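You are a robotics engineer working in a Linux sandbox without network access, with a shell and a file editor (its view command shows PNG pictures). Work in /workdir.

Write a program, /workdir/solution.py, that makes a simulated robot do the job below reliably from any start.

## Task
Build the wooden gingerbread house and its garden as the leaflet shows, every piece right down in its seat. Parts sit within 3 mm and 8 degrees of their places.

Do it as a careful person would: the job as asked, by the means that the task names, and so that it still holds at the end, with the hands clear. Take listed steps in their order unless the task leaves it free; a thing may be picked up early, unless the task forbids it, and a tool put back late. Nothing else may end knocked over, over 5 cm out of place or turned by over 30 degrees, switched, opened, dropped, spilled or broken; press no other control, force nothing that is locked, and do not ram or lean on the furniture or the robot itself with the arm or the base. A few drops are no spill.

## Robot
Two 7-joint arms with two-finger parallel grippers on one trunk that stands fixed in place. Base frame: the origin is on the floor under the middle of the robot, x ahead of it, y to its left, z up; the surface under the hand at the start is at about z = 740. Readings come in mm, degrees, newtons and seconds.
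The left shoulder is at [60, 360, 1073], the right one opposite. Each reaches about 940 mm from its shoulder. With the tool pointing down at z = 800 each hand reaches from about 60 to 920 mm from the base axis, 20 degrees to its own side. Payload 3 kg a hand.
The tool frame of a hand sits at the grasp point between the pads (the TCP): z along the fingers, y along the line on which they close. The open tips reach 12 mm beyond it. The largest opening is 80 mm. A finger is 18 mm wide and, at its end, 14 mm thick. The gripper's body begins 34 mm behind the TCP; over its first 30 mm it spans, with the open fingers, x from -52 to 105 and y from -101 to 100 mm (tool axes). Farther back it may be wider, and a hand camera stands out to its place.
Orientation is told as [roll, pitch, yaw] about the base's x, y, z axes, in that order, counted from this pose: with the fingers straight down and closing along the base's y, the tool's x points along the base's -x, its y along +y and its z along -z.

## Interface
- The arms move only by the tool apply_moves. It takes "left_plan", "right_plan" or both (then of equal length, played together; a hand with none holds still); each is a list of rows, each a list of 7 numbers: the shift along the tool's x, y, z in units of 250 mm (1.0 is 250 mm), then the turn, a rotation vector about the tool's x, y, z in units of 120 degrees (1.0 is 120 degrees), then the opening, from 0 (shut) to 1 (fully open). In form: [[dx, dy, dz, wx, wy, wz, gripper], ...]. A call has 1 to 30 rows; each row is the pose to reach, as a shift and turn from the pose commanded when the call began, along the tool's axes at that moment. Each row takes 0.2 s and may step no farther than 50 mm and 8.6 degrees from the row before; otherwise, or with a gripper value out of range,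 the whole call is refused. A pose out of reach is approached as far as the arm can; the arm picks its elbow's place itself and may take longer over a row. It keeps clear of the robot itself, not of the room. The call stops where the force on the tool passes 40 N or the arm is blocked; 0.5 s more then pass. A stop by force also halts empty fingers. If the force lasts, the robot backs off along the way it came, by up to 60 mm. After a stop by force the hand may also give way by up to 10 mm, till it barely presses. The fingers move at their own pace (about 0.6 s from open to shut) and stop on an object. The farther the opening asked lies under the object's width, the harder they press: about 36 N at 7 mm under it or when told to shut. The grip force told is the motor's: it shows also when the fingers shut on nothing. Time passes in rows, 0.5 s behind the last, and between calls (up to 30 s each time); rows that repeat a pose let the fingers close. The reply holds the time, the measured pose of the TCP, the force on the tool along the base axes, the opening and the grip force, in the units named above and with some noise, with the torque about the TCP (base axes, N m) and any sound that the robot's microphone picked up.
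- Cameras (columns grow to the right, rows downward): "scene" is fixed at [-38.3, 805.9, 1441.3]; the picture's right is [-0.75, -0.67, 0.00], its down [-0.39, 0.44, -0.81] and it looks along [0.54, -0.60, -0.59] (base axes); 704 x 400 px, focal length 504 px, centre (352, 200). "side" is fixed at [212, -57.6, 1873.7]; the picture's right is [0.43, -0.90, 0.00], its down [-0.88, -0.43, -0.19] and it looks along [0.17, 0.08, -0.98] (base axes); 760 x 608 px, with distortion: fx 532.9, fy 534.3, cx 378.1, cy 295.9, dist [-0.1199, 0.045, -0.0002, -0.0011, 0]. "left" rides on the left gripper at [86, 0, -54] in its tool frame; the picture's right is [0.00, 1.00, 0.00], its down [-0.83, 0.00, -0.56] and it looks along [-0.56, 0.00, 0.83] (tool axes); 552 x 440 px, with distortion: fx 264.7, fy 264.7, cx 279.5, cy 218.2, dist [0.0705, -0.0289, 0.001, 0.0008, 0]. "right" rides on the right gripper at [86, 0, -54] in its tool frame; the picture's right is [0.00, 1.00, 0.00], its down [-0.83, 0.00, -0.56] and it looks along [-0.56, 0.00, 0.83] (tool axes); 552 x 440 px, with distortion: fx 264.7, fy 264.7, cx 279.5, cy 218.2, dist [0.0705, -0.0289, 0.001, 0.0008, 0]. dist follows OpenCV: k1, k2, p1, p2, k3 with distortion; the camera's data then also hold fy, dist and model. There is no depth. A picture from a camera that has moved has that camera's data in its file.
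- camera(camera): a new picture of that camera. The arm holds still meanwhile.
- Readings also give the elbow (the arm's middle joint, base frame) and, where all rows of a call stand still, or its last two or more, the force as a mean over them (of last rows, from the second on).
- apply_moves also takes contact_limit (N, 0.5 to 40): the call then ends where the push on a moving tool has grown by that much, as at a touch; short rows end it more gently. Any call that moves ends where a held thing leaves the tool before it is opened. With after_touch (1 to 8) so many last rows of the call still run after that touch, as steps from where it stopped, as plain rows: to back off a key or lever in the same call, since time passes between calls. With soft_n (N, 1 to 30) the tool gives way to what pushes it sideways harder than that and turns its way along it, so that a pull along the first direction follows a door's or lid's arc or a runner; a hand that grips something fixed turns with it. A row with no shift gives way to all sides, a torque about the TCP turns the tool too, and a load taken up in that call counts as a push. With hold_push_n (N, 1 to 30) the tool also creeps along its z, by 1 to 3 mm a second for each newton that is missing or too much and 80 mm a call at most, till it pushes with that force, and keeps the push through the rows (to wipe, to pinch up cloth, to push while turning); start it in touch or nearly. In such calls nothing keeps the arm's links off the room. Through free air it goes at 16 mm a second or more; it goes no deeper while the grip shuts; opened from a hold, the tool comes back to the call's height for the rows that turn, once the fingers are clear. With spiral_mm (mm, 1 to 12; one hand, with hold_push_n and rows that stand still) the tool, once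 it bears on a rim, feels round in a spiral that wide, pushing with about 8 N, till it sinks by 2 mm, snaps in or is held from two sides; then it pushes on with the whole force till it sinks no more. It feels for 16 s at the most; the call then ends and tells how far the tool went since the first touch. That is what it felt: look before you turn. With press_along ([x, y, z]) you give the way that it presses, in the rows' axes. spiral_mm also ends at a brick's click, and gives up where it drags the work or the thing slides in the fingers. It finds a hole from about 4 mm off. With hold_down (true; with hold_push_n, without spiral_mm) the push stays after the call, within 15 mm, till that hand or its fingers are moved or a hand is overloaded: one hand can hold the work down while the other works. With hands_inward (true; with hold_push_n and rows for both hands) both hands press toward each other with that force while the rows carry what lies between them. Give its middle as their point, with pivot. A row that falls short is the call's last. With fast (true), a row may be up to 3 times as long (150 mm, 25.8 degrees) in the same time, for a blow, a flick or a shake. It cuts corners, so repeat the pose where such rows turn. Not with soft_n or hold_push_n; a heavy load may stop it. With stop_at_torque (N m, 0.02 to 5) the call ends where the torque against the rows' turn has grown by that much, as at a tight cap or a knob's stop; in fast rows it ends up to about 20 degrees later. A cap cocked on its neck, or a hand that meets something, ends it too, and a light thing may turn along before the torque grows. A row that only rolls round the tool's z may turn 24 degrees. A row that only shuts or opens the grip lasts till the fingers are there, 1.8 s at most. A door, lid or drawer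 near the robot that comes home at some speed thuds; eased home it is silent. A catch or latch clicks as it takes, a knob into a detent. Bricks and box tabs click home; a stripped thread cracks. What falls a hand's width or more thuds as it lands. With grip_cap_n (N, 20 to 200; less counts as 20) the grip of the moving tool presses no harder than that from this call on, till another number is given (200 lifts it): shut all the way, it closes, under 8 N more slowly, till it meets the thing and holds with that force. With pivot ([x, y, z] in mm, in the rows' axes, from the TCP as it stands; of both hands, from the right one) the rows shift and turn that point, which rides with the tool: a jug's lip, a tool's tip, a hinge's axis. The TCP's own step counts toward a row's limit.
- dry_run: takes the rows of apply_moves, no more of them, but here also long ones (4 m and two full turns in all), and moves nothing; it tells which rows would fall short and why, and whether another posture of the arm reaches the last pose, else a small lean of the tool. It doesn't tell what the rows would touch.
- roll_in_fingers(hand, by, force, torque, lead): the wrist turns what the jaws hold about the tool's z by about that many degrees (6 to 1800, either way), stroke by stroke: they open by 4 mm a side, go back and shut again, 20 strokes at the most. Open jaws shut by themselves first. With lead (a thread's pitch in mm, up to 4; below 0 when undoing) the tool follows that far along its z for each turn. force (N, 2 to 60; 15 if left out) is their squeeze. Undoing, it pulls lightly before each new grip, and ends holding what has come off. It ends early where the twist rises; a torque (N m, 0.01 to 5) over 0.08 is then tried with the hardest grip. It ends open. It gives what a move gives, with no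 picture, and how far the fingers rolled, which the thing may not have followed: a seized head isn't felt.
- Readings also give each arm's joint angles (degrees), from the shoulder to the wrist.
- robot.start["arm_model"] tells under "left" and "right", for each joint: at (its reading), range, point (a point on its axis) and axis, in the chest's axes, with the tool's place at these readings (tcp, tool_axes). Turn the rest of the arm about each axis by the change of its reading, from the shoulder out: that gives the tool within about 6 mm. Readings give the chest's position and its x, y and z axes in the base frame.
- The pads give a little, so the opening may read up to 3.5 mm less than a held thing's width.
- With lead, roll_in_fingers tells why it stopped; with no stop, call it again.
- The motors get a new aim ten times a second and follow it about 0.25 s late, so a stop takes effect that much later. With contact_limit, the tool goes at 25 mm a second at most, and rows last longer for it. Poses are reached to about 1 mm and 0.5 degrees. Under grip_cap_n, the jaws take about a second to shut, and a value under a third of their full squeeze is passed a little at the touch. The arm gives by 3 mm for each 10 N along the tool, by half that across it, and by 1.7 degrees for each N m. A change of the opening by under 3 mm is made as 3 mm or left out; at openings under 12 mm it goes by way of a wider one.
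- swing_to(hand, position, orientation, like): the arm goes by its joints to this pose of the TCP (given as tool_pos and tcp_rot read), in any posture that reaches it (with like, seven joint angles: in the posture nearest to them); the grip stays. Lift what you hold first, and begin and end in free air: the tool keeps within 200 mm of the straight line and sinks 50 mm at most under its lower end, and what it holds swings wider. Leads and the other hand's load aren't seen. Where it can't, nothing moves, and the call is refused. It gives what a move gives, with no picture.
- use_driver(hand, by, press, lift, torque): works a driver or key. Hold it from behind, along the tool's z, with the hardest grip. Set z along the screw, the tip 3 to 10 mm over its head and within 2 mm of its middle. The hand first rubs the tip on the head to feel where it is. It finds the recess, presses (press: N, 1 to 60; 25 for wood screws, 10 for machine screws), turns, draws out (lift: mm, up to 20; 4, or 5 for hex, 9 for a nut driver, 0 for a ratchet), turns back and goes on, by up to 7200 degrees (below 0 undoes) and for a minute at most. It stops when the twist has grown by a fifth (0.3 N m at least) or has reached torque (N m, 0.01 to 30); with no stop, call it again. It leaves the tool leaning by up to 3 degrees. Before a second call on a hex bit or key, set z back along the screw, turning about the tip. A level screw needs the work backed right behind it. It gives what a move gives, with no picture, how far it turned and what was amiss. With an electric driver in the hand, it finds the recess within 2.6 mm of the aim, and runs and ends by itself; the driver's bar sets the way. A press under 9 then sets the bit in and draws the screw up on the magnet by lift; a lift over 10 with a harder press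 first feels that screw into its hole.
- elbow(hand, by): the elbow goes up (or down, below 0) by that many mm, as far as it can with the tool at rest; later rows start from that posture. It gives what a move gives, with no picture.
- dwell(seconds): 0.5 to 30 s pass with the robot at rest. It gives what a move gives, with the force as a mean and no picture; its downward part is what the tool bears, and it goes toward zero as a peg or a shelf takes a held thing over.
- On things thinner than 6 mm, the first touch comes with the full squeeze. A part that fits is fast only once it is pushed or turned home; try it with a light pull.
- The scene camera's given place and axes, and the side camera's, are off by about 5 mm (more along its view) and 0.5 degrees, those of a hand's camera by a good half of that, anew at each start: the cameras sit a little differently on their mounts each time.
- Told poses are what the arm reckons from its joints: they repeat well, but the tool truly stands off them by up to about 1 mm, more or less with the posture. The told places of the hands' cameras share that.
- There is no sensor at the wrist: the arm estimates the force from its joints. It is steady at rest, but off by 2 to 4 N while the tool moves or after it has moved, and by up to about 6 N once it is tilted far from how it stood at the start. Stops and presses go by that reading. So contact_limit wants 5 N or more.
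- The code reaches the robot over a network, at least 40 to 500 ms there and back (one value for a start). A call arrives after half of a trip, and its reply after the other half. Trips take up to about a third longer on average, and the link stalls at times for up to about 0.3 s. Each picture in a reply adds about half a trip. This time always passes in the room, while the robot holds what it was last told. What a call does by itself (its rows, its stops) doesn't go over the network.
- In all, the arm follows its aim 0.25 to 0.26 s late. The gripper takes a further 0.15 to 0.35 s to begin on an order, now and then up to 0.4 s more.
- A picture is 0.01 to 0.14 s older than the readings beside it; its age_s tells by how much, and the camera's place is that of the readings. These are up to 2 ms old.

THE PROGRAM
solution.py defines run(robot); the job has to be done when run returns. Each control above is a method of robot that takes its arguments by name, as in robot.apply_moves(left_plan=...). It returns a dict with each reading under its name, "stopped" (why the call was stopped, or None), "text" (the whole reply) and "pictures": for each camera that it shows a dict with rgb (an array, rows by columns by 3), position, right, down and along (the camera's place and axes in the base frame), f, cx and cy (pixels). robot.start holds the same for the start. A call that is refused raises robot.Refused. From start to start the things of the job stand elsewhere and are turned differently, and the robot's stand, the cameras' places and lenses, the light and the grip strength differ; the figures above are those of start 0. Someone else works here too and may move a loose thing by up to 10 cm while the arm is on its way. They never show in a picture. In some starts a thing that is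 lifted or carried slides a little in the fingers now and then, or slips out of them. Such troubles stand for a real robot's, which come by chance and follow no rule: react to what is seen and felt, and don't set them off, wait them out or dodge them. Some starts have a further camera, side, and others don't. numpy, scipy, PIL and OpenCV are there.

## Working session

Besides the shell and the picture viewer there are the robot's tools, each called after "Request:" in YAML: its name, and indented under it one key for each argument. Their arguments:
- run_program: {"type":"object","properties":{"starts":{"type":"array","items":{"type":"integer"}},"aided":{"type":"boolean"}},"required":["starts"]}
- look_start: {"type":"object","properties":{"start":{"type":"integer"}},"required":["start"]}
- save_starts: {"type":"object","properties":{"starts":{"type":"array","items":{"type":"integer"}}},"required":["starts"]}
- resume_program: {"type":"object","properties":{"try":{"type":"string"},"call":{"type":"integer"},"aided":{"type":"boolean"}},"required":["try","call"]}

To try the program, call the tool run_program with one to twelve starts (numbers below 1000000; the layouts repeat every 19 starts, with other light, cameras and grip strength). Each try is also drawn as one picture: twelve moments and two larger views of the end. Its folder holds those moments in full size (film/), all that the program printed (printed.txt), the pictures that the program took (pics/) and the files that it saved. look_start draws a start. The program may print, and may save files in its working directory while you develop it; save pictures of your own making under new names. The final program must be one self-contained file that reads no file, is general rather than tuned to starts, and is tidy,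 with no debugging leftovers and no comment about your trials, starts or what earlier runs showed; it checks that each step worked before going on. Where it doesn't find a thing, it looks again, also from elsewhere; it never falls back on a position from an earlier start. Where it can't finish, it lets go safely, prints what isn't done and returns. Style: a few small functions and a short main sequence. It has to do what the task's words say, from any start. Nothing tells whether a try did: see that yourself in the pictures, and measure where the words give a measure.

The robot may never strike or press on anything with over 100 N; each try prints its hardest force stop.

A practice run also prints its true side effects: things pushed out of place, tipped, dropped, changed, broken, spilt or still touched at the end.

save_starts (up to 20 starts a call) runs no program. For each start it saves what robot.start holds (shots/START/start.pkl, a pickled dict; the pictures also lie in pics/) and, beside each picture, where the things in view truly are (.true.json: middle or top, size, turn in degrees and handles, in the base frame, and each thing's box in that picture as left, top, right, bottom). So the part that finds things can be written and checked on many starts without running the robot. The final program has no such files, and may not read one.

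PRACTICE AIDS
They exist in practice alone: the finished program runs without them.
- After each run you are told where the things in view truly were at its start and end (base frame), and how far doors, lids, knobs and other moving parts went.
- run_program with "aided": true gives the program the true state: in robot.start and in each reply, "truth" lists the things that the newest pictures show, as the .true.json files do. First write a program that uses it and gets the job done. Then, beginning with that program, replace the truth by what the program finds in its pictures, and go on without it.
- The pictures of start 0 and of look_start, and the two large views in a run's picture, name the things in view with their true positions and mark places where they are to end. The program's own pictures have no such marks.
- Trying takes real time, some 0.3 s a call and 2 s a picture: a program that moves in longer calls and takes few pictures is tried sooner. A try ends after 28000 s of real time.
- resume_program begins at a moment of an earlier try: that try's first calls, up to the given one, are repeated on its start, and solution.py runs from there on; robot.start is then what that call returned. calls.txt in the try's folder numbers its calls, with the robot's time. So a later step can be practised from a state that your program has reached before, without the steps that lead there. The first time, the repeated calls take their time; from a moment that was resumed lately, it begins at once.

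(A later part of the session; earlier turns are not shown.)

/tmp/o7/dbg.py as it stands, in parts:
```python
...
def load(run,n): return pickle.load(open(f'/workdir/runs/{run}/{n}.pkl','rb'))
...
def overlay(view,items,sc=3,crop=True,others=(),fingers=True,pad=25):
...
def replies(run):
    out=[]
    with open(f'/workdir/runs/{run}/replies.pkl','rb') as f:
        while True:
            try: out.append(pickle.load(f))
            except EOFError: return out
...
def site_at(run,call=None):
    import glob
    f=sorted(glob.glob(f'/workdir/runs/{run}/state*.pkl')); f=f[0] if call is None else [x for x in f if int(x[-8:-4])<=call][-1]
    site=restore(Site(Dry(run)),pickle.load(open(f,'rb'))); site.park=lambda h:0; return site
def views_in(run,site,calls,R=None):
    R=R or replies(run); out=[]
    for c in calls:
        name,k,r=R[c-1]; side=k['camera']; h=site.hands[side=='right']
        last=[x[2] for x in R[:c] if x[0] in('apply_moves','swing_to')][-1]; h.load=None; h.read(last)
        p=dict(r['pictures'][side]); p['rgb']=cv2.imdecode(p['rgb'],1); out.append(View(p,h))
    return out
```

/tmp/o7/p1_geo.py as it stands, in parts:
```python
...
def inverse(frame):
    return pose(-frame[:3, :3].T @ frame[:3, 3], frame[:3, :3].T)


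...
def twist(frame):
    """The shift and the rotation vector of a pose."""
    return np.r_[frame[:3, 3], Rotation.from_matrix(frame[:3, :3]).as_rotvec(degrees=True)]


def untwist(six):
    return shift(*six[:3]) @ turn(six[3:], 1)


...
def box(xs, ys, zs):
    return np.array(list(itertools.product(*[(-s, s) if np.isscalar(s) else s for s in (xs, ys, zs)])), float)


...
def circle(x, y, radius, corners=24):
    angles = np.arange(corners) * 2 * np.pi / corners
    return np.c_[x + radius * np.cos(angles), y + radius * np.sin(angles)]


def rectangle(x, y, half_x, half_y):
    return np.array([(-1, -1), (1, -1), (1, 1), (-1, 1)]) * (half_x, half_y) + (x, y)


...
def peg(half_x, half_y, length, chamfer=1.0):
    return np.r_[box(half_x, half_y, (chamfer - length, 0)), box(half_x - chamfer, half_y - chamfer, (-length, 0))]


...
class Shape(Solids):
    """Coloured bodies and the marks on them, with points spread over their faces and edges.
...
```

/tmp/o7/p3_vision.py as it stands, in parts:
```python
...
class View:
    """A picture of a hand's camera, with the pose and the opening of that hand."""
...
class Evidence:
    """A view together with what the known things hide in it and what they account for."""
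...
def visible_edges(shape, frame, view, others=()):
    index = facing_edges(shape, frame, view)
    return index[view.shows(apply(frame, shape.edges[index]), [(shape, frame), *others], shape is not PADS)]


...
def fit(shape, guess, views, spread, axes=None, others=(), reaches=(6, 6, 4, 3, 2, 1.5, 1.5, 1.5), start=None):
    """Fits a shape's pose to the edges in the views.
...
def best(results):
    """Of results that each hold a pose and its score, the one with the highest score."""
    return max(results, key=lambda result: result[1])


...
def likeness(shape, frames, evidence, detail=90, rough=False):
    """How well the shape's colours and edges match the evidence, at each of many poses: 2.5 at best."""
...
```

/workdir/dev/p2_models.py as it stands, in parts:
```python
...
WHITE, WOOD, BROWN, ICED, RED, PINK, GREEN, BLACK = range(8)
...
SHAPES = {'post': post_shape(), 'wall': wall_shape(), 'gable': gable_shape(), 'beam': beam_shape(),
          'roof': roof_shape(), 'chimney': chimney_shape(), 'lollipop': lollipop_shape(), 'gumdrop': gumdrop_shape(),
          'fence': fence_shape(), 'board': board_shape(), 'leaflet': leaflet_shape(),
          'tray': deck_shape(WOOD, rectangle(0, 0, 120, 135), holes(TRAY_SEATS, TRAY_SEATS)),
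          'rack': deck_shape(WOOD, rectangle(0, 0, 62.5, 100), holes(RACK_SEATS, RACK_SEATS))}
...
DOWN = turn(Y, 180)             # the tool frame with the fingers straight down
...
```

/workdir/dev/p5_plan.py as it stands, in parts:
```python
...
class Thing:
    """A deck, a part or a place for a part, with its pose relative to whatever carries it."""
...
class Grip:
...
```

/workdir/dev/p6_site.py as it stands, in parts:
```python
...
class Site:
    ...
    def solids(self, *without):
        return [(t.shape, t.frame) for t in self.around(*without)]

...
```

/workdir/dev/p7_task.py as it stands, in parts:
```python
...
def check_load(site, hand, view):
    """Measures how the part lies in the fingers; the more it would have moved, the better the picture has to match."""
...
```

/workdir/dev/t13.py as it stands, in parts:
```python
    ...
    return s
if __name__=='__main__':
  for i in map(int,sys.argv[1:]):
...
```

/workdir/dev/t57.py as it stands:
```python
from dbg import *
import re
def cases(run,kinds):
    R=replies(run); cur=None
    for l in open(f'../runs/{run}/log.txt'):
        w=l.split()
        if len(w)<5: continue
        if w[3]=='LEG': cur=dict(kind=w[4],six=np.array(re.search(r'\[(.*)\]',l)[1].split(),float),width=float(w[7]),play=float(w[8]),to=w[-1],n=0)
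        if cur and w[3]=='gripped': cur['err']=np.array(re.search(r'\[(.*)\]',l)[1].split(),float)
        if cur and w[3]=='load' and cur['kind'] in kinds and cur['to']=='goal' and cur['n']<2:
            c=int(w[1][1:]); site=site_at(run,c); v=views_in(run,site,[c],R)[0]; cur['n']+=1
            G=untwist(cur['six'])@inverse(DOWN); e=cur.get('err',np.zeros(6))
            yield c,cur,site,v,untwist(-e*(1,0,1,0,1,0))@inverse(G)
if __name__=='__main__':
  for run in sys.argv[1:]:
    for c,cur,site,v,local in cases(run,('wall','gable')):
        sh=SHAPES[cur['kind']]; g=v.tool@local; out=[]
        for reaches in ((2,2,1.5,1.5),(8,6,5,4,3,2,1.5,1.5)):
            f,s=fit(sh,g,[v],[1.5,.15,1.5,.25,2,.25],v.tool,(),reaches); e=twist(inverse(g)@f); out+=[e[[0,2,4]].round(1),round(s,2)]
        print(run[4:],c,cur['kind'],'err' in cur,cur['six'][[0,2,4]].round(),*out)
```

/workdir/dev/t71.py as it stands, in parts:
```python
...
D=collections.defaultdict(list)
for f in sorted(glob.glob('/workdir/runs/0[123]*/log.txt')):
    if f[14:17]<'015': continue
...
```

```bash
cd /workdir/dev; cat dbg.py; ls -la t6[0-9].py t7*.py; grep -l check_load t*.py; cat t76.py; sed -n 45,135p p5_plan.py
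```

```text
import pickle,json,sys,time,os
def note(*a,**k):
    if VERBOSE: print(*a)
VERBOSE=False; OFFSET=0
def dump_state(s): pass
for f in ('p1_geo','p2_models','p3_vision','p4_arm','p5_plan','p6_site','p7_task'):
    if os.path.exists(f'/workdir/dev/{f}.py'): exec(compile(open(f'/workdir/dev/{f}.py').read(),f'/workdir/dev/{f}.py','exec'))
from mont import mont
np.set_printoptions(precision=2,suppress=True,linewidth=170)
def load(run,n): return pickle.load(open(f'/workdir/runs/{run}/{n}.pkl','rb'))
def truth(i): return json.load(open(f'/workdir/shots/{i%19}/pics/000_scene.true.json'))['things']
def overlay(view,items,sc=3,crop=True,others=(),fingers=True,pad=25):
    im=cv2.resize(view.image[:,:,::-1].astype(np.uint8),None,fx=sc,fy=sc,interpolation=cv2.INTER_CUBIC); allp=[]
    for shape,T in items:
        idx=visible_edges(shape,T,view,others)
        if not len(idx): continue
        px=view.project(apply(inverse(view.camera)@T,shape.edges[idx])); allp.append(px)
        _,_,_,off,st=match_edges(shape,T,view,idx,1.5)
        for p,o,s in zip(px,off,st):
            cv2.circle(im,(int((p[0]+.5)*sc*8-4),int((p[1]+.5)*sc*8-4)),9 if sc>1.5 else 4,(0,255,0) if abs(o)<1 and s>.4 else (255,0,255),-1,cv2.LINE_AA,3)
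    if crop and allp:
        a=np.concatenate(allp); lo=(np.maximum(a.min(0)-pad,0)*sc).astype(int); hi=((a.max(0)+pad)*sc).astype(int); im=im[lo[1]:hi[1],lo[0]:hi[0]]
    return np.ascontiguousarray(im[::-1,::-1])
def fitin(im,w,h):
    s=min(w/im.shape[1],h/im.shape[0],1); return cv2.resize(im,None,fx=s,fy=s,interpolation=cv2.INTER_AREA)
def reading(o,side): return pose(o[side+'_tool_pos'],Rotation.from_euler('xyz',o[side+'_tcp_rot'],degrees=True).as_matrix()@np.diag([-1,1,-1.]))
def tpose(t,z): return shift(t['centre'][0],t['centre'][1],z)@turn(Z,t['yaw'])
def true_decks(i):
    t=truth(i); B=tpose(t[0],758)
    c=np.mean([x['centre'] for x in t[1:5]],0); d=np.subtract(t[4]['centre'],t[1]['centre']); Tr=shift(c[0],c[1],758)@turn(Z,np.degrees(np.arctan2(d[1],d[0])))@shift(y=-35)
    c=np.mean([x['centre'] for x in t[5:9]],0); d=np.subtract(t[8]['centre'],t[5]['centre']); Rk=shift(c[0],c[1],758)@turn(Z,np.degrees(np.arctan2(d[1],d[0]))-90)
    return B,Tr,Rk

class H:
    def __init__(s,mount=MOUNT,width=80): s.mount=mount; s.width=width; s.tint=np.array([-.165,.205]); s.offset=pose()
def survey_views(i):
    hs={'left':H(),'right':H()}; vs={'left':[],'right':[]}
    for s,p,o in load(f'005_start{i}','survey'): vs[s].append(View(p,hs[s]))
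    return hs,vs
def replies(run):
    out=[]
    with open(f'/workdir/runs/{run}/replies.pkl','rb') as f:
        while True:
            try: out.append(pickle.load(f))
            except EOFError: return out
def show_calls(run,a,b):
    for n,(name,k,r) in enumerate(replies(run),1):
        if a<=n<=b:
            s=[x[:-5] for x in k if x.endswith('_plan')] or [k.get('camera',k.get('hand','left'))]; s=s[0]
            rows=k.get(s+'_plan',[])
            print(n,name,s,len(rows),{x:y for x,y in k.items() if not x.endswith('_plan')},'t',r.get('t'),r.get(s+'_tool_pos'),r.get(s+'_tcp_rot'),'F',r.get(s+'_ft_force'),'w',r.get(s+'_width'),r.get(s+'_grip_force'),(r.get('stopped') or '')[:70])

_d=open('/workdir/dev/d_debug.py').read(); exec(_d[_d.index('def _all'):_d.index('def load_state')])
class Dry:
    def __init__(s,run): s.start=pickle.load(open(f'/workdir/runs/{run}/start.pkl','rb'))
    def dry_run(s,**k): return {'text':''}
    Refused=KeyError
def site_at(run,call=None):
    import glob
    f=sorted(glob.glob(f'/workdir/runs/{run}/state*.pkl')); f=f[0] if call is None else [x for x in f if int(x[-8:-4])<=call][-1]
    site=restore(Site(Dry(run)),pickle.load(open(f,'rb'))); site.park=lambda h:0; return site
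def views_in(run,site,calls,R=None):
    R=R or replies(run); out=[]
    for c in calls:
        name,k,r=R[c-1]; side=k['camera']; h=site.hands[side=='right']
        last=[x[2] for x in R[:c] if x[0] in('apply_moves','swing_to')][-1]; h.load=None; h.read(last)
        p=dict(r['pictures'][side]); p['rgb']=cv2.imdecode(p['rgb'],1); out.append(View(p,h))
    return out
-rw-r--r-- 1 agent agent  642 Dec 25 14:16 t60.py
-rw-r--r-- 1 agent agent  761 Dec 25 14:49 t61.py
-rw-r--r-- 1 agent agent  738 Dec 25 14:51 t62.py
-rw-r--r-- 1 agent agent  739 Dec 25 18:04 t63.py
-rw-r--r-- 1 agent agent  593 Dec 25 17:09 t64.py
-rw-r--r-- 1 agent agent  441 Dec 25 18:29 t65.py
-rw-r--r-- 1 agent agent 1342 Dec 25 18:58 t66.py
-rw-r--r-- 1 agent agent  783 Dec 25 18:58 t67.py
-rw-r--r-- 1 agent agent 1746 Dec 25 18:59 t68.py
-rw-r--r-- 1 agent agent  836 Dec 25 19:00 t69.py
-rw-r--r-- 1 agent agent 3003 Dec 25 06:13 t7.py
-rw-r--r-- 1 agent agent 1537 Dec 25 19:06 t70.py
-rw-r--r-- 1 agent agent 1064 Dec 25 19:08 t71.py
-rw-r--r-- 1 agent agent 1141 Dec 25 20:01 t72.py
-rw-r--r-- 1 agent agent  612 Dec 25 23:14 t73.py
-rw-r--r-- 1 agent agent 1474 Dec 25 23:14 t74.py
-rw-r--r-- 1 agent agent  725 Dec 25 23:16 t75.py
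-rw-r--r-- 1 agent agent  754 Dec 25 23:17 t76.py
-rw-r--r-- 1 agent agent  543 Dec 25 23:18 t77.py
t35.py
t37.py
t53.py
t59.py
from dbg import *
import glob
for run in sorted(glob.glob('../runs/02[5-9]*')+glob.glob('../runs/030*')+glob.glob('../runs/035*')):
    fs=sorted(glob.glob(run+'/state*.pkl'))
    if not fs: continue
    st=pickle.load(open(fs[0],'rb')); i=int(run.split('start')[1])
    n=st['n'][0]; th=st['things'][:n]; P=np.array([l[:3,3] for k,l,c,d,p in th if c is None and k in SEATS] or [[0,0,0]])
    lf=[l for k,l,c,d,p in th if k=='leaflet'][0]; t=truth(i); Q=np.array([x['centre'] for x in t])
    print(run[8:],i%19,st['bounds'].round().ravel(),'leaflet x',apply(lf,SHAPES['leaflet'].corners)[:,0].max().round(),'loose maxx',P[:,0].max().round(),'maxr',np.hypot(*P[:,:2].T).max().round(),'truth maxx',Q[:,0].max().round(),np.hypot(*Q[:,:2].T).max().round())
SHORT = 3.0                     # by which a part may be let fall into a spare hole
ROUGH = 20.0                    # the play of a grip in which the part's pose is not known


def upright_grips(width, z, tilts, xs=(0,), yaw=0, floor=-99, play=0.25, cost=0):
    """Grips on an upright part, tilted about the line on which the fingers close; the tips stay above the floor."""
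    result = []
    for x, tilt in itertools.product(xs, tilts):
        tips = 12 * np.cos(np.radians(tilt)) + 9.3 * abs(np.sin(np.radians(tilt)))
        frame = turn(Z, yaw) @ shift(x, 0, max(z, floor + 1.5 + tips)) @ turn(Y, tilt) @ DOWN
        result.append(Grip(frame, width, cost + (x / 20) ** 2, play))
    return result


LEANS = (-50, -40, -25, -10, 0, 10, 25, 40, 50)
TILTS = (-50, -40, -33, -28, -15, 0, 15, 30, 40, 45, 49, 55, 62)
UPRIGHT_GRIPS = {
    'post': upright_grips(20, 59, LEANS),
    'wall': upright_grips(6, 81, (-35, -25, -15, 0, 15, 25, 35), (-26, -13, 0, 13, 26)),
    'gable': upright_grips(6, 108, LEANS[1:-1]) + upright_grips(6, 104, LEANS[1:-1], (-24, 24)),
    'beam': upright_grips(14, 13, LEANS[1:-1], (-20, 0, 20), 90) + upright_grips(14, 13, LEANS, (-40, 40), 90),
    'roof': [grip for yaw in range(0, 180, 30)
             for grip in upright_grips(18, 0, range(-30, 31, 15), yaw=yaw, floor=6, play=2)],
    'chimney': upright_grips(24, 30, LEANS),
    'lollipop': upright_grips(10, 67, LEANS),
    'gumdrop': upright_grips(18, 0, (-43, -40, -37, -20, 0, 20, 40, 55), floor=0),
    'fence': upright_grips(56, 18, LEANS, yaw=90) + upright_grips(6, 22, LEANS)
    + upright_grips(56, 29, range(-35, 36, 7), yaw=90, cost=3)}


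def pinches(axis, width, *points):
    """Lines on which the fingers can close on a part, each as (point, direction, width), with their twins."""
    lines = [(np.array(point, float), np.array(axis, float)) for point in points]
    lines += [(point * (-1, -1, 1), axis * (-1, -1, 1)) for point, axis in lines if point[0] or point[1]]
    return [(point, axis, width) for point, axis in lines]


PINCHES = {
    'post': pinches(Y, 20, (0, 0, 59), (0, 0, 35), (0, 0, 12)),
    'wall': pinches(Y, 6, (0, 0, 77), (28, 0, 77), (30, 0, 43), (28, 0, 10), (0, 0, 10))
    + pinches(X, 79, (0, 0, 72), (0, 0, 43), (0, 0, 15)),
    'gable': pinches(Y, 6, (0, 0, 108), (24, 0, 104), (50, 0, 86), (76, 0, 79), (39, 0, 36), (38, 0, 10), (0, 0, 10))
    + pinches(Z, 14, (82, 0, 79)),
    'beam': pinches(X, 14, (0, 0, 10), (0, 40, 10)) + pinches(Z, 26, (0, 0, 7), (0, 25, 7)),
    'roof': [pinch for yaw in range(0, 180, 30) for pinch in pinches(turn(Z, yaw)[:3, 0], 18, (0, 0, 17))]
    + pinches(X, 60, (0, 0, -3), (0, 25, -3)) + pinches(Z, 6, (0, 52, 3), (30, 52, 3), (-30, 52, 3))
    + pinches(Z, 12, (24, 25, 0), (24, -25, 0)),
    'chimney': pinches(Y, 24, (0, 0, 29)) + pinches(Y, 20, (0, 0, 12)) + pinches(Y, 7, (0, 0, -7))
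    + pinches(Z, 46, (0, 0, 12)),
    'lollipop': pinches(Y, 10, (0, 0, 65)) + pinches(X, 34, (0, 0, 62)) + pinches(X, 7, (0, 0, 25))
    + pinches(Y, 7, (0, 0, 25)),
    'gumdrop': pinches(Y, 18, (0, 0, 7), (0, 0, 12)) + pinches(Y, 8, (0, 0, -10)) + pinches(Z, 32, (0, 0, 4)),
    'fence': pinches(Y, 6, (0, 0, 14), (18, 0, 14)) + pinches(X, 56, (0, 0, 18), (0, 0, 8))}


@functools.cache
def fingers(opening):
    return Solids([apply(frame, hull.points) for frame in finger_frames(opening) for hull in FINGER.hulls])


def pinch_poses(line, toward):
    """The two poses of the tool that close on this line and point as nearly as they can toward that direction."""
    point, axis = line
    along = unit(toward - axis * (toward @ axis))
    return [pose(point, np.c_[np.cross(axis, along), axis, along]) @ half for half in HALF_TURNS]


def drawn_back(tool, width, room):
    """Draws the tool back, so that a corner of the pads grips, till the tips are clear; also tells how far."""
    corner = np.array([-7.9 * np.clip(4 * tool[2, 0], -1, 1), 0, 10.4])
    for share in (0, 0.3, 0.5, 0.6, 0.7, 0.8, 0.9, 0.95, 1):
        if room.clearance(fingers(width + SPARE), tool @ shift(*-share * corner), 3) > (1.6 if share < 0.85 else 0.75):
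            return tool @ shift(*-share * corner), share
    return None, 1


def fitted_grips(kind, frame, room):
    """Grips on a part that lies in this pose."""
    result = []
    twin = frame @ min(SYMMETRIES[kind], key=lambda twin: abs((frame @ twin)[2, 1]).round(2))
    for point, axis, width in PINCHES[kind]:
        line = apply(twin, point), twin[:3, :3] @ axis
        for upright, tilt in itertools.product(pinch_poses(line, -Z) if abs(line[1][2]) < 0.8 else [], TILTS):
            tool, share = drawn_back(upright @ turn(Y, tilt), width, room)
            if tool is not None:
                result.append(Grip(inverse(frame) @ tool, width, 1 + share + 2 * (width > 70), 2))
    return result


def rough_grips(part, room, bearing):
    """Grips from all sides across a part, which turns somehow as the fingers close on it."""
```

```bash
cd /workdir/dev; cat t59.py; for r in ../runs/02[5-9]* ../runs/03*; do grep -H " load " $r/log.txt | grep MOVED | sed 's/..\/runs\///; s/\/log.txt//' ; done | cut -c1-150; cat ../runs/02[5-9]*/log.txt ../runs/03*/log.txt | grep -c " load "
```

```text
from t57 import *
import dbg
dbg.note=lambda *a,**k:print(*a)
run='019_start7'; site=site_at(run,280); R=replies(run)
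local=inverse(untwist(np.array([-0.3,-0.07,80.8,0.22,0.12,179.86]))@inverse(DOWN))
for c,d in ((277,1.5),(282,.3),(293,.3),(296,.3),(302,.3)):
    h=site.hands[0]; part=[t for t in site.things if t.carrier is h][0]; hold=h.hold if c>277 else local; g=h.grip
    v=views_in(run,site,[c],R)[0]; h.bias=inverse(h.offset@h.reading)@v.tool; h.load=part; h.hold=hold; t=time.time(); dbg.check_load(site,h,v,d); print(c,time.time()-t,h.grip.play)
run='019_start6'; R=replies(run)
for c in (529,531):
    site=site_at(run,526); part=[t for t in site.things if t.kind=='gable' and t.place in site.stores][0]
    site.locate(part,views_in(run,site,[c],R)); print(twist(inverse(nearest_twin('gable',part.place.frame,part.frame))@part.frame))
026_start22:810s c439 p104 load lollipop [ 0.02 -0.05  1.43 -0.16 -0.23  0.02] 0.85 MOVED 0.84  #198
026_start24:808s c491 p110 load gumdrop [-1.98 -0.06  1.51  0.01  0.02  0.01] 0.7 MOVED 0.51  #212
026_start24:1332s c722 p172 load gumdrop [ 0.9  -0.1  -1.16  0.2  -3.01 -0.08] 0.64 MOVED 0.6  #360
026_start26:252s c113 p32 load post [-0.03  0.01 10.02 -0.06  0.06  0.05] 0.77 MOVED 0.61  #47
026_start26:618s c324 p76 load roof [ 0.16 -0.09  1.55  1.02  0.27  3.55] 0.8 MOVED 0.36  #148
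026_start26:1129s c570 p129 load gumdrop [-3.51 -0.02  2.51  0.01 -0.84  1.88] 0.6 MOVED 0.58  #239
027_start27:393s c212 p55 load gable [ 0.05 -0.09  9.23 -0.1   0.01  0.05] 0.86 MOVED 0.51  #95
027_start27:706s c389 p100 load lollipop [ 4.84  0.12 13.65 -0.03  0.03  0.08] 0.39 MOVED 0.27  #187
027_start27:710s c392 p101 load lollipop [ 2.43 -0.01  4.91 -0.13 -3.43  0.1 ] 0.73 MOVED 0.52  #189
027_start27:784s c426 p107 load lollipop [ 2.26 -0.1  -5.77  0.06 -0.07 -0.09] 0.77 MOVED 0.58  #201
027_start27:828s c448 p111 load lollipop [ 1.33  0.02 -2.72 -0.   -0.09  0.  ] 0.76 MOVED 0.72  #209
027_start27:901s c481 p116 load lollipop [ 3.54  0.05 -5.87  0.22  1.08 -0.14] 0.69 MOVED 0.53  #219
028_start31:776s c421 p96 load chimney [-1.21 -0.07  1.53 -0.02  0.3  -0.03] 0.68 MOVED 0.64  #174
028_start33:673s c372 p81 load chimney [-0.78  0.07  0.53  0.27  3.84  0.11] 0.65 MOVED 0.55  #159
030_start35:1149s c709 p142 load gumdrop [ 1.23  0.02 -2.27 -0.03  0.1   0.02] 0.65 MOVED 0.62  #240
030_start37:245s c174 p38 load post [ 0.03 -0.14 19.06  0.65  0.32 -0.03] 0.74 MOVED 0.53  #59
030_start37:566s c419 p85 load roof [ 0.11  0.12  1.51 -0.87 -1.96 -2.75] 0.8 MOVED 0.4  #155
030_start50:148s c93 p26 load gumdrop [ 0.22  0.02  0.35  0.04 -3.02  0.01] 0.64 MOVED 0.63  #22
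033_start35:1459s c28 p5 load fence [ 6.77  0.03 14.68  0.03 -0.1   0.04] 0.71 MOVED 0.37  #11
035_start38:624s c433 p87 load roof [-0.08 -0.1   0.69  0.9  -3.23  3.15] 0.81 MOVED 0.4  #148
035_start38:774s c552 p110 load lollipop [ 1.25 -0.01  7.43  0.06 -0.02  0.01] 0.86 MOVED 0.7  #203
035_start38:827s c591 p117 load gumdrop [-4.86  0.    3.44 -0.    0.01  0.  ] 0.79 MOVED 0.48  #216
035_start38:1115s c748 p148 load gumdrop [-0.55 -0.    1.27  0.04 -3.44 -0.  ] 0.66 MOVED 0.65  #260
035_start38:1176s c787 p154 load gumdrop [-1.06 -0.08  1.61  0.01  0.    0.02] 0.63 MOVED 0.58  #274
035_start39:1011s c650 p121 load gumdrop [ 1.42  0.01 -1.52 -0.01 -2.5   0.  ] 0.72 MOVED 0.69  #237
035_start54:341s c246 p51 load wall [ 2.13 -0.32 -4.87  0.22  0.04 -0.44] 0.84 MOVED 0.72  #85
035_start54:472s c332 p67 load gable [  1.52  -0.29  -2.15  -0.03 -32.55  -0.12] 0.75 MOVED 0.7  #109
035_start54:910s c628 p138 load beam [ 0.24 -0.31 -0.2  -0.2  -6.71 -0.01] 0.79 MOVED 0.57  #183
035_start54:925s c642 p141 load beam [ 0.33  0.01  0.06 -0.   -7.06 -0.02] 0.74 MOVED 0.65  #195
035_start54:1038s c717 p157 load roof [ 0.83 -0.02 -0.7   2.15 -3.53  3.77] 0.75 MOVED 0.37  #227
035_start54:1189s c806 p182 load roof [-0.55 -0.3  -0.4  -2.9   3.21  2.15] 0.81 MOVED 0.28  #256
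035_start54:1217s c816 p184 load roof [-0.66 -0.36 -1.08 -3.39  5.06  7.53] 0.73 MOVED 0.25  #261
035_start54:1237s c832 p188 load roof [-0.74 -0.28 -0.26 -2.38  3.64  2.45] 0.77 MOVED 0.3  #274
035_start54:1267s c843 p190 load roof [-1.01 -0.26 -0.22 -2.15  3.04  3.11] 0.6 MOVED 0.3  #280
035_start54:1427s c935 p215 load roof [ 0.72  0.   -1.37  2.7   7.44  2.98] 0.5 MOVED 0.46  #312
035_start54:1726s c1103 p259 load roof [ 0.53  0.05 -0.29 -0.46 -3.84 -0.64] 0.75 MOVED 0.43  #383
035_start55:780s c544 p104 load gumdrop [-4.68  0.01  3.54 -0.    0.09 -0.01] 0.71 MOVED 0.47  #202
035_start55:786s c549 p105 load gumdrop [ 3.15 -0.08 -2.16  0.02  0.    0.02] 0.77 MOVED 0.56  #204
035_start55:788s c551 p106 load gumdrop [-2.45  0.03  1.76 -0.01  0.02 -0.01] 0.7 MOVED 0.69  #206
035_start55:923s c629 p120 load gumdrop [-3.69  0.07  2.82 -0.02  0.06 -0.03] 0.71 MOVED 0.57  #229
036_start40:681s c469 p99 load beam [ 0.68 -0.02 -0.63  0.04 -5.4  -0.05] 0.77 MOVED 0.62  #158
036_start40:696s c483 p102 load beam [ 0.35  0.01 -0.22  0.03 -4.98 -0.  ] 0.72 MOVED 0.66  #170
036_start40:860s c575 p122 load roof [ 0.04 -0.04  1.11  0.43 -1.83  1.69] 0.78 MOVED 0.61  #191
036_start40:1226s c809 p167 load gumdrop [-3.28 -0.06  2.44  0.01  0.02  0.02] 0.68 MOVED 0.59  #274
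036_start40:1234s c814 p168 load gumdrop [ 1.88  0.04 -1.12 -0.01  0.04 -0.02] 0.79 MOVED 0.7  #276
036_start40:1392s c905 p188 load gumdrop [-3.   -0.1   2.17  0.02  0.01  0.03] 0.72 MOVED 0.53  #297
036_start41:163s c88 p23 load gumdrop [-1.48 -0.04  3.25  0.   -0.02 -0.  ] 0.7 MOVED 0.39  #20
036_start41:518s c336 p65 load gable [ 0.04  0.04 10.83  0.01  0.02  0.03] 0.8 MOVED 0.46  #120
036_start41:784s c495 p94 load chimney [-0.33 -0.   -0.18 -0.75  9.27 -2.58] 0.67 MOVED 0.61  #183
036_start41:1044s c617 p124 load chimney [-4.07 -0.04  1.73  0.07  1.99 -0.25] 0.47 MOVED 0.42  #228
036_start41:1505s c901 p183 load gumdrop [-3.31 -0.13  2.55  0.03  0.05  0.04] 0.74 MOVED 0.59  #317
036_start41:1604s c956 p195 load gumdrop [-3.   -0.11  2.26  0.02  0.03  0.04] 0.66 MOVED 0.48  #333
036_start41:1862s c1115 p228 load fence [ 8.   -0.11 17.18  0.17 -0.13 -0.04] 0.55 MOVED 0.33  #385
036_start73:518s c310 p60 load gable [-0.02 -0.1  10.57  0.07  0.16 -0.13] 0.83 MOVED 0.47  #107
036_start73:820s c476 p95 load roof [ 0.09  0.01  1.67 -0.51 -0.93 -2.04] 0.79 MOVED 0.43  #160
036_start73:1098s c640 p122 load gumdrop [-3.1  -0.11  2.19  0.03  0.01  0.04] 0.66 MOVED 0.51  #220
1321grep: ../runs/031_start29/log.txt: No such file or directory
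```

```bash
cd /workdir/dev; cat > t78.py <<'EOF'
# collect the inputs of every in-hand check from the logs
from dbg import *
import glob,re
def vec(s): return np.array(s.split(),float)
def cases(run):
    R=None; hold={}; side=None; out=[]; doubt={}; pressed={}
    for l in open(f'../runs/{run}/log.txt'):
        if m:=re.match(r'\d+s c(\d+) p\d+ LEG (\w+) (\w+) \S+ (\S+) (\S+) \[(.*?)\] (\w+)',l):
            side,kind,width,play,g,how=m[3],m[2],float(m[4]),float(m[5]),untwist(vec(m[6]))@inverse(DOWN),m[7]; legc=int(m[1])
            if how=='hand': side=None
        elif side and (m:=re.match(r'\d+s c(\d+) p\d+ gripped (\w+) \S+ \[(.*?)\]',l)):
            e=twist(inverse(untwist(vec(m[3]))))*(1,0,1,*((0,1,0) if play<1 else (1,1,1)))
            hold[side]=untwist(e)@inverse(g); pressed[side]=False
        elif side and 'felt' in l: pressed[side]=True
        elif side and side in hold and (m:=re.match(r'\d+s c(\d+) p\d+ load (\w+) \[(.*?)\] (\S+) (\w+) (\S+) +#(\d+)',l)):
            out.append(dict(run=run,c=int(m[1]),kind=m[2],side=side,hold=hold[side],play=play,width=width,t=vec(m[3]),share=float(m[4]),verdict=m[5],n=int(m[7]),pressed=pressed[side]))
            if m[5]=='MOVED' or play>1: hold[side]=untwist(vec(m[3]))@hold[side]
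    return out
if __name__=='__main__':
    allc=[]
    for d in sorted(glob.glob('../runs/02[6-9]*')+glob.glob('../runs/030*')+glob.glob('../runs/03[56]*')):
        run=d[8:]; R=replies(run)
        for c in cases(run):
            if c['kind'] not in ('chimney',) and c['verdict']!='MOVED': continue
            if R[c['c']-1][0]!='camera': print('skip',run,c['c']); continue
            site=site_at(run,c['c']-1); h=site.hands[c['side']=='right']
            v=views_in(run,site,[c['c']],R)[0]
            name,k,r=R[c['c']-1]
            held=[t for t in site.things if t.carrier in site.hands] or [min((t for t in site.things if t.kind==c['kind'] and t.place not in site.seats),key=lambda t:np.linalg.norm(t.middle-v.tool[:3,3]),default=None)]
            c.update(pic=r['pictures'][c['side']],hand=dict(mount=h.mount,tint=h.tint,offset=h.offset,width=h.width),others=[(t.kind,t.frame) for t in site.things if t not in held])
            allc.append(c)
    pickle.dump(allc,open('loads.pkl','wb')); print(len(allc))
EOF
OMP_NUM_THREADS=1 python t78.py
cat > t79.py <<'EOF'
from dbg import *
import dbg, types
C=pickle.load(open('loads.pkl','rb'))
def setup(c):
    h=types.SimpleNamespace(**c['hand'],doubt=0.3,pressed=c['pressed'],hold=c['hold'],grip=Grip(inverse(c['hold']),c['width'],0,c['play']))
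    p=dict(c['pic']); p['rgb']=cv2.imdecode(p['rgb'],1); v=View(p,h); h.frame=v.tool
    h.load=Thing(c['kind'],c['hold'],h); others=[(SHAPES[k],f) for k,f in c['others']]
    return types.SimpleNamespace(solids=lambda *a:others),h,v
if __name__=='__main__':
    c=[c for c in C if c['run']=='036_start41' and c['n']==183][0]
    site,h,v=setup(c); ofit=dbg.fit; seen=[]
    def fit2(shape,*a,**k):
        f,s=ofit(shape,*a,**k); n=len(visible_edges(shape,f,v,site.solids()))
        print(twist(inverse(v.tool)@f@inverse(c['hold'])),round(s,2),n,round(likeness(shape,f[None],[Evidence(v)],200)[0],2)); seen.append(f); return f,s
    dbg.fit=fit2; dbg.check_load(site,h,v)
    cv2.imwrite('/tmp/m.png',np.hstack([cv2.resize(overlay(v,[(h.load.shape,f)],6),(600,700)) for f in (v.tool@c['hold'],seen[0])]))
EOF
OMP_NUM_THREADS=1 python t79.py; sed -n 53,62p p2_models.py
```

```text
129
[ 0.01 -0.04  0.07  0.22 -1.63 -0.26] 0.36 110 0.91
[-0.36 -0.04 -0.33 -0.1  -0.53 -0.15] 0.54 109 1.04
[-0.96 -0.   -3.91 -0.16 -0.96  0.49] 0.28 115 0.59
[-0.4  -0.03 -1.34  0.24  1.53 -0.26] 0.47 114 1.07
[ 0.31 -0.04  1.43  0.58  1.8  -0.01] 0.27 116 0.69
[ 1.   -0.03  3.94  0.24 -1.07 -0.32] 0.25 126 0.47
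[ 1.78 -0.06  6.71  0.42  0.05 -0.12] 0.14 138 0.24
[ 2.49 -0.06  9.53  0.24 -0.15 -0.26] 0.11 161 0.12
[ 3.33 -0.05 12.5   0.15 -0.06 -0.22] 0.09 171 -0.2
[ 3.94 -0.04 15.36  0.13 -0.44 -0.04] 0.07 174 -0.3
[ 4.81 -0.01 18.51 -0.04 -0.31 -0.19] 0.08 180 -0.4
[-0.21 -0.03 -0.68  0.18 -0.01 -0.44] 0.66 112 1.09
[-0.19 -0.03 -0.69  0.27 -0.   -0.3 ] 0.68 110 1.09
[ 2.7  -0.03 -3.41 -0.17 -0.16 -0.45] 0.69 142 0.83
[ 0.55 -0.03 -1.29 -5.28  8.06 -4.49] 0.63 119 1.12
[ 1.54 -0.11 -2.41  0.15  1.69 -1.03] 0.77 133 1.04
[-0.57  0.01 -0.08 -0.41  9.05 -2.12] 0.77 114 1.32
[ 1.67  0.01 -2.5   0.13  1.67 -0.17] 0.78 132 1.04
[-0.31 -0.01 -0.18 -0.85  9.32 -2.73] 0.78 115 1.28
[ 0.29 -0.   -1.27  0.32  4.41 -0.23] 0.66 122 1.09
[-0.41  0.   -0.13 -0.94  9.29 -2.86] 0.79 114 1.27
[-0.64  0.03  0.05 -0.04 -7.42 -0.44] 0.48 131 0.76
[ 0.08  0.02 -0.39  0.52  9.38  0.3 ] 0.75 114 1.31
[  2.     0.01  -1.9    0.63 -13.15   0.26] 0.39 140 0.69
[-0.21 -0.02 -0.27 -0.15  9.72  0.65] 0.73 113 1.33
[  2.2    0.02  -0.94  -0.07 -21.77   0.1 ] 0.27 131 0.51
[-0.41 -0.04  1.01  0.1  23.96 -0.6 ] 0.61 114 1.13
[  0.26   0.01  -0.62   0.92 -31.74  -0.12] 0.15 141 0.39
[-0.49 -0.04 -0.39 -0.15 30.56 -0.78] 0.42 129 0.78
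[ -0.03  -0.01  -0.39   0.11 -38.8    0.8 ] 0.06 151 0.23
[-1.26  0.05  0.65 -0.77 39.9  -0.96] 0.35 168 0.52
[  1.45   0.06  -1.11   0.75 -45.66  -0.81] 0.13 141 0.15
[-1.25 -0.    1.18 -0.22 47.76 -0.39] 0.27 146 0.33
[  0.44  -0.02  -0.17   0.08 -56.65   0.1 ] 0.1 135 -0.0
[-1.92 -0.01  1.93 -0.6  56.4  -0.37] 0.22 159 0.2
[  0.3    0.    -0.09   0.25 -64.07  -0.67] 0.08 113 -0.17
[-1.46 -0.02  1.38 -0.21 64.61  0.76] 0.15 167 0.08
def chimney_shape():
    rounding = (1.2, 28), (2, 29.2), (2, 33.8), (1.2, 35)
    cap = np.array([(*point, z) for x, y in rectangle(0, 0, 10, 10) for radius, z in rounding
                    for point in circle(x, y, radius, 8)])
    return Shape([(RED, box(10, 10, (0.5, 28.5))), (WHITE, cap), (WHITE, peg(3.5, 3.5, 11.5) + 0.5 * Z)], step=1.5)


def lollipop_shape():
    disc = apply(shift(z=62) @ turn(X, 90), lathe([(17, -5), (17, 5)]))
    return Shape([(PINK, disc), (WHITE, box(3.5, 3.5, (0, 46))), (WHITE, peg(3.5, 3.5, 12))], step=1.5)
```

View /tmp/m.png

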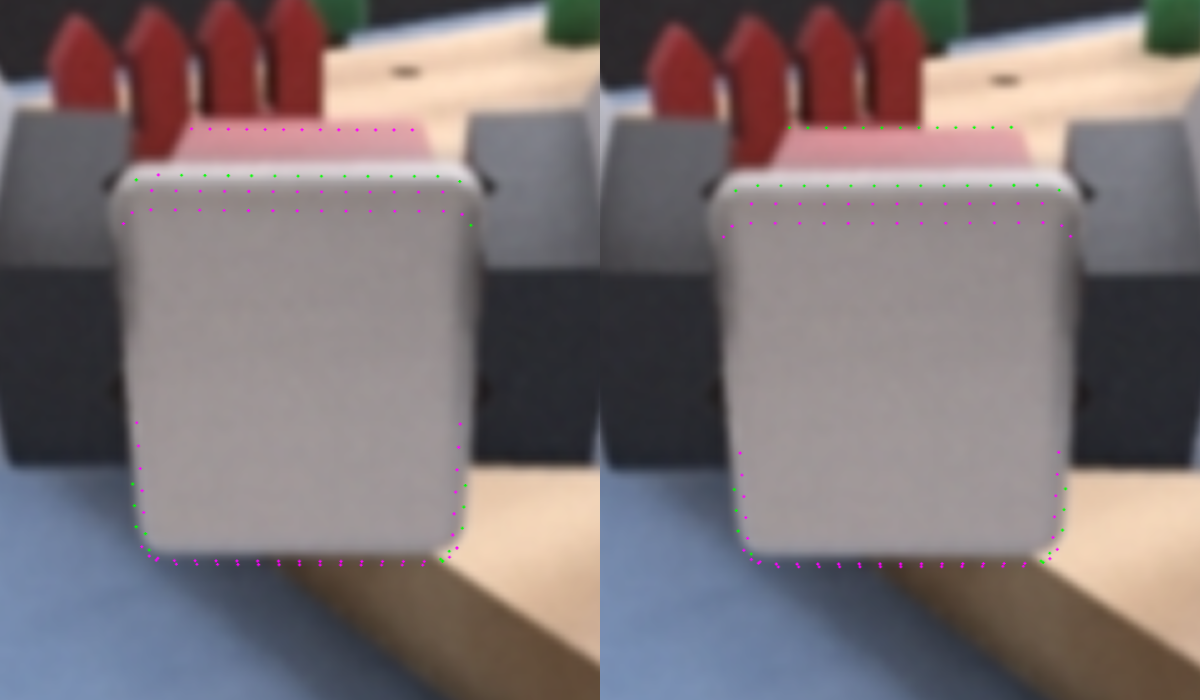

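```bash
cd /workdir/dev; grep -n "class Shape" -A62 p1_geo.py; cat > t80.py <<'EOF'
from t79 import *
def chimney(r,half,z0,z1,n=4,m=8):
    arc=[(r*np.sin(a),r*(1-np.cos(a))) for a in np.radians(np.linspace(0,90,n+1))]
    rounding=[(x,z0+z) for x,z in arc]+[(x,z1-z) for x,z in arc]
    cap=np.array([(*point,z) for x,y in rectangle(0,0,half-r,half-r) for radius,z in rounding for point in circle(x,y,radius,m)])
    return Shape([(RED, box(10, 10, (0.5, 28.5))), (WHITE, cap), (WHITE, peg(3.5, 3.5, 11.5) + 0.5 * Z)], step=1.5)
V={'old':SHAPES['chimney']}
for r in (1.5,2,2.5,3): V[f'r{r}']=chimney(r,12,28,35,4,16)
S=[setup(c)+(c,) for c in C if c['kind']=='chimney' and not(c['run']=='036_start41' and 183<c['n']<240)]
for name,sh in V.items():
    out=[]
    for site,h,v,c in S:
        f,s=best(fit(sh,v.tool@c['hold'],[v],[1,.3,1,1,1,1],v.tool,site.solids(),re) for re in ((5,4,3,2,1.5,1.5),(2,2,1.5,1.5)))
        out.append([s,*twist(inverse(v.tool)@f@inverse(c['hold']))])
    out=np.array(out); print(name,len(sh.edges),len(sh.hulls[1].equations),'share',np.percentile(out[:,0],[0,10,50,90]),'mean',out[:,1:].mean(0),'sd',out[:,1:].std(0))
EOF
OMP_NUM_THREADS=1 python t80.py
```

```text
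134:class Shape(Solids):
135-    """Coloured bodies and the marks on them, with points spread over their faces and edges.
136-
137-    A mark is (frame, outline, sign): an anticlockwise outline in that frame's x-y plane, with
138-    sign 1 where its inside is the lighter and -1 where it is the darker.
139-    """
140-
141-    def __init__(self, bodies, marks=(), step=2.0):
142-        super().__init__([corners for _, corners in bodies])
143-        self.step = step
144-        faces = [self._face_points(k, colour) for k, (colour, _) in enumerate(bodies)]
145-        self.points, self.normals, self.colours = map(np.concatenate, zip(*faces))
146-        edges = [self._edge_points(k) for k in range(len(bodies))] + [self._mark_points(*mark) for mark in marks]
147-        self.edges, self.tangents, self.left, self.right, self.signs = map(np.concatenate, zip(*edges))
148-        self.steps, self.colour = np.full(len(self.edges), step), np.bincount(self.colours).argmax()
149-        self.cloud = np.r_[self.corners, self.edges[self.signs == 0], self.points]
150-        self.cloud = self.cloud[np.unique(np.round(self.cloud / 3), axis=0, return_index=True)[1]]
151-
152-    def resting(self, down):
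153-        """The pose in which the shape rests on the plane z = 0 with about this side down."""
154-        centre = np.average([hull.points.mean(0) for hull in self.hulls], 0, [hull.volume for hull in self.hulls])
155-        planes = ConvexHull(self.corners).equations
156-        depths = -(planes[:, :3] @ centre + planes[:, 3])
157-        face = np.argmax(planes[:, :3] @ down / depths)
158-        rotation = Rotation.align_vectors([-Z], [planes[face, :3]])[0].as_matrix()
159-        return pose(depths[face] * Z - rotation @ centre, rotation)
160-
161-    def marks_near(self, point, radius):
162-        """This shape with no edges but those of the marks round that point."""
163-        result, keep = copy.copy(self), (self.signs != 0) & (np.linalg.norm(self.edges - point, axis=1) < radius)
164-        for name in ('edges', 'tangents', 'left', 'right', 'signs', 'steps'):
165-            setattr(result, name, getattr(self, name)[keep])
166-        return result
167-
168-    def _others(self, k, points):
169-        return np.delete(self.distances(points), k, axis=1).min(1, initial=9)
170-
171-    def _face_points(self, k, colour):
172-        hull = self.hulls[k]
173-        triangles = hull.points[hull.simplices]
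174-        areas = np.linalg.norm(np.cross(triangles[:, 1] - triangles[:, 0], triangles[:, 2] - triangles[:, 0]), axis=1)
175-        faces = RANDOM.choice(len(areas), int(hull.area / (2 * self.step) ** 2) + 1, p=areas / areas.sum())
176-        points = np.einsum('nk,nki->ni', RANDOM.dirichlet([1, 1, 1], len(faces)), triangles[faces])
177-        normals = hull.equations[faces, :3]
178-        keep = self._others(k, points + 0.1 * normals) > 0
179-        return points[keep], normals[keep], np.full(keep.sum(), colour)
180-
181-    def _along(self, a, b):
182-        count = max(1, round(np.linalg.norm(b - a) / self.step))
183-        return [(a + (b - a) * (i + 0.5) / count, unit(b - a)) for i in range(count)]
184-
185-    def _edge_points(self, k):
186-        hull, rows = self.hulls[k], []
187-        for face, (corners, neighbours) in enumerate(zip(hull.simplices, hull.neighbors)):
188-            for opposite, other in enumerate(neighbours):
189-                left, right = hull.equations[[face, other], :3]
190-                if other > face and left @ right < 0.9999:
191-                    ends = hull.points[np.delete(corners, opposite)]
192-                    rows += [(*sample, left, right) for sample in self._along(*ends)]
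193-        points, tangents, left, right = map(np.array, zip(*rows))
194-        keep = self._others(k, points) > -0.05
195-        for face, other in ((left, right), (right, left)):
196-            beyond = points + 0.3 * unit(other - face * dot(face, other)[:, None])
old 512 92 share [0.54 0.62 0.69 0.76] mean [-0.23  0.03  0.21  0.03  0.21 -0.  ] sd [0.38 0.07 0.36 0.34 0.55 0.23]
r1.5 1120 332 share [0.64 0.69 0.84 0.9 ] mean [-0.18  0.02  0.1  -0.03  0.21 -0.07] sd [0.38 0.08 0.45 0.33 0.51 0.25]
r2 1060 332 share [0.61 0.69 0.85 0.89] mean [ 0.28  0.01 -0.21  0.02 -0.24 -0.03] sd [0.48 0.08 0.5  0.34 0.55 0.24]
r2.5 968 332 share [0.61 0.67 0.82 0.87] mean [ 0.55  0.02 -0.37  0.   -0.58 -0.05] sd [0.67 0.09 0.49 0.37 0.77 0.23]
r3 924 332 share [0.58 0.62 0.74 0.84] mean [ 0.34  0.03 -0.16  0.02 -0.5  -0.02] sd [0.82 0.1  0.65 0.37 0.88 0.24]
```

```bash
cd /workdir/dev; cp -r /workdir/dev/p*.py /tmp/; mkdir -p old10; cp p*.py old10/; cat > t81.py <<'EOF'
from t79 import *
def chimney(r,half,z0,z1,n=4,m=8):
    arc=[(r*np.sin(a),r*(1-np.cos(a))) for a in np.radians(np.linspace(0,90,n+1))]
    rounding=[(x,z0+z) for x,z in arc]+[(x,z1-z) for x,z in arc]
    cap=np.array([(*point,z) for x,y in rectangle(0,0,half-r,half-r) for radius,z in rounding for point in circle(x,y,radius,m)])
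    return Shape([(RED, box(10, 10, (0.5, 28.5))), (WHITE, cap), (WHITE, peg(3.5, 3.5, 11.5) + 0.5 * Z)], step=1.5)
if __name__=='__main__':
  V={'old':SHAPES['chimney']}
  for r in (1.5,1.7,2): V[f'r{r}']=chimney(r,12,28,35,3,12)
  S=[setup(c)+(c,) for c in C if c['kind']=='chimney' and not(c['run']=='036_start41' and 183<c['n']<240)]
  for name,sh in V.items():
    out=[]
    for site,h,v,c in S:
        f,s=best(fit(sh,v.tool@c['hold'],[v],[1,.3,1,1,1,1],v.tool,site.solids(),re) for re in ((5,4,3,2,1.5,1.5),(2,2,1.5,1.5)))
        out.append([s,*twist(inverse(v.tool)@f@inverse(c['hold']))])
    out=np.array(out); print(name,len(sh.edges),len(sh.hulls[1].equations),'share',np.percentile(out[:,0],[0,10,50,90]),'mean',out[:,1:].mean(0),'sd',out[:,1:].std(0))
  SHAPES['chimney']=V['r1.7']
  hold=[c for c in C if c['run']=='036_start41' and c['n']==183][0]['hold']
  for c in C:
    if c['kind']!='chimney': continue
    if c['run']=='036_start41' and 183<c['n']<200: c['hold']=hold
    site,h,v=setup(c); log=[]; dbg.note=lambda *a,**k:log.append(a); dbg.check_load(site,h,v); a=log[-1]
    if a[4]=='MOVED' or c['verdict']=='MOVED' or a[3]<0.7 or c['run']=='036_start41': print(c['run'],c['n'],c['play'],'was',c['t'],c['share'],'now',a[2],round(a[3],2),a[4],round(a[5],2))
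EOF
OMP_NUM_THREADS=1 python t81.py; grep -l "survey_views" t*.py bench.py; cat bench.py | head -50
```

```text
old 512 92 share [0.54 0.62 0.69 0.76] mean [-0.23  0.03  0.21  0.03  0.21 -0.  ] sd [0.38 0.07 0.36 0.34 0.55 0.23]
r1.5 876 204 share [0.63 0.7  0.85 0.9 ] mean [-0.16  0.02  0.08 -0.01  0.21 -0.06] sd [0.4  0.08 0.46 0.33 0.52 0.24]
r1.7 804 204 share [0.62 0.69 0.84 0.89] mean [ 0.01  0.02 -0.03 -0.01  0.02 -0.05] sd [0.45 0.07 0.48 0.33 0.45 0.25]
r2 828 204 share [0.58 0.69 0.84 0.88] mean [ 0.23  0.01 -0.18  0.01 -0.25 -0.03] sd [0.52 0.07 0.5  0.35 0.54 0.25]
028_start31 174 0.25 was [-1.21 -0.07  1.53 -0.02  0.3  -0.03] 0.68 now [-0.   -0.09  0.54 -0.14 -0.19  0.04] 0.95 still 0.95
028_start33 159 0.25 was [-0.78  0.07  0.53  0.27  3.84  0.11] 0.65 now [0.01 0.04 0.01 0.06 0.11 0.01] 0.65 still 0.65
036_start41 183 2.0 was [-0.33 -0.   -0.18 -0.75  9.27 -2.58] 0.67 now [-0.16 -0.05 -0.82  0.34  0.29 -0.13] 0.78 MOVED 0.66
036_start41 184 2.0 was [ 0.1   0.06 -0.02  0.27  0.46  0.69] 0.78 now [-0.23 -0.04 -0.77  0.21  0.52 -0.64] 0.73 MOVED 0.59
036_start41 187 2.0 was [ 0.06 -0.01 -0.02  0.08  0.13  0.25] 0.77 now [ 0.11 -0.03  0.3   0.33 -2.06 -0.08] 0.73 still 0.73
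036_start41 190 2.0 was [ 0.11  0.05 -0.05  0.41  0.21  0.96] 0.74 now [ 0.09 -0.01  0.26  0.15 -2.21 -0.04] 0.75 still 0.75
036_start41 191 2.0 was [ 0.04 -0.01 -0.03  0.13 -0.2  -0.01] 0.77 now [ 0.12 -0.02  0.27  0.15 -2.3  -0.55] 0.71 still 0.71
036_start41 194 2.0 was [-0.03 -0.01  0.01  0.07  0.07  0.44] 0.71 now [-1.61 -0.06  0.35 -0.33  6.12 -0.88] 0.73 MOVED 0.64
036_start41 195 2.0 was [-0.04 -0.03  0.03 -0.09 -0.13 -0.2 ] 0.71 now [-1.31 -0.03  0.21  0.01  6.08 -0.15] 0.7 MOVED 0.56
036_start41 198 2.0 was [-0.06  0.01  0.15 -0.2   0.11  0.14] 0.65 now [-2.17 -0.02  0.5  -0.17  1.33  0.05] 0.57 MOVED 0.46
036_start41 228 2.0 was [-4.07 -0.04  1.73  0.07  1.99 -0.25] 0.47 now [-3.41 -0.01  1.41 -0.08 -0.32 -0.15] 0.51 MOVED 0.48
036_start41 229 2.0 was [-0.03  0.02  0.48 -1.33 -0.56 -0.65] 0.67 now [ 1.06 -0.06  0.53 -1.01 -4.92 -0.31] 0.71 MOVED 0.69
036_start41 232 2.0 was [-0.04 -0.01  0.09  0.46  0.16 -0.36] 0.68 now [-0.02  0.    0.07  0.37  0.32 -0.51] 0.74 still 0.74
036_start41 249 2.0 was [-0.36  0.06  0.17  0.42  2.27  0.14] 0.62 now [ 0.04 -0.1  -0.12  0.01  2.14 -0.33] 0.75 still 0.75
036_start41 261 2.0 was [ 0.34 -0.04  0.52  0.24  1.   -0.68] 0.76 now [ 0.4  -0.04  0.37 -0.01  0.97 -0.83] 0.88 still 0.88
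036_start41 262 2.0 was [-0.09 -0.07  0.08 -0.69 -0.34 -0.76] 0.73 now [-0.02 -0.09 -0.1  -0.81  0.1  -0.87] 0.76 still 0.76
036_start41 265 2.0 was [-0.05 -0.05  0.04  0.02 -0.01  0.14] 0.72 now [ 0.02 -0.07 -0.14 -0.12  0.34  0.01] 0.77 still 0.77
036_start41 268 2.0 was [ 0.02 -0.03  0.04  0.24  0.74  0.22] 0.62 now [ 0.1  -0.04 -0.14  0.32  1.41  0.18] 0.71 still 0.71
t12.py
t4.py
t5.py
t6.py
t7.py
t8.py
from dbg import *
B=pickle.load(open('/tmp/bench.pkl','rb'))
def setup(b):
    site=restore(Site(Dry(b['run'])),b['state']); h=site.hands[b['side']=='right']
    def mk(v):
        p=dict(v[0]); p['rgb']=cv2.imdecode(p['rgb'],1); h.read(v[1]); w=View(p,h); h.bias=inverse(h.offset@h.reading)@w.tool; return w
    grip=Grip(*b['grip']); h.read(b['gripped']); tool=h.frame
    part=min((t for t in site.things if t.kind==b['kind']),key=lambda t:np.linalg.norm((t.frame-tool@inverse(grip.frame))[:3,3]))
    part.put(nearest_twin(part.kind,part.frame,tool@inverse(grip.frame)),part.carrier)
    views=[]
    for v in b['pick']: views.append(mk(v)); site.locate(part,views)
    tool=part.frame@grip.frame; h.read(b['gripped']); grasp(h,part,grip,tool)
    h.read(b['end']); place=min((p for p in site.seats+site.stores if p.kind==part.kind),key=lambda p:np.linalg.norm((p.frame-part.frame)[:3,3]))
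    return site,h,part,place,mk
def grasp(hand,part,grip,tool):
    error = twist(inverse(hand.frame) @ tool) * (1, 0, 1, *((0, 1, 0) if grip.play < 1 else (1, 1, 1)))
    part.put(hand.frame @ untwist(error) @ inverse(grip.frame), hand); part.place, hand.load, hand.grip = None, part, grip
def error(b,site,h,part,place,seat=None):
    h.read(b['end']); s=seat_pose(site,place) if seat is None else seat; d=(part.frame-s)[:3,3]; ax=unit(np.cross(h.frame[:3,1],Z))
    return np.array([d@ax,d@h.frame[:3,1],d[2]])
```

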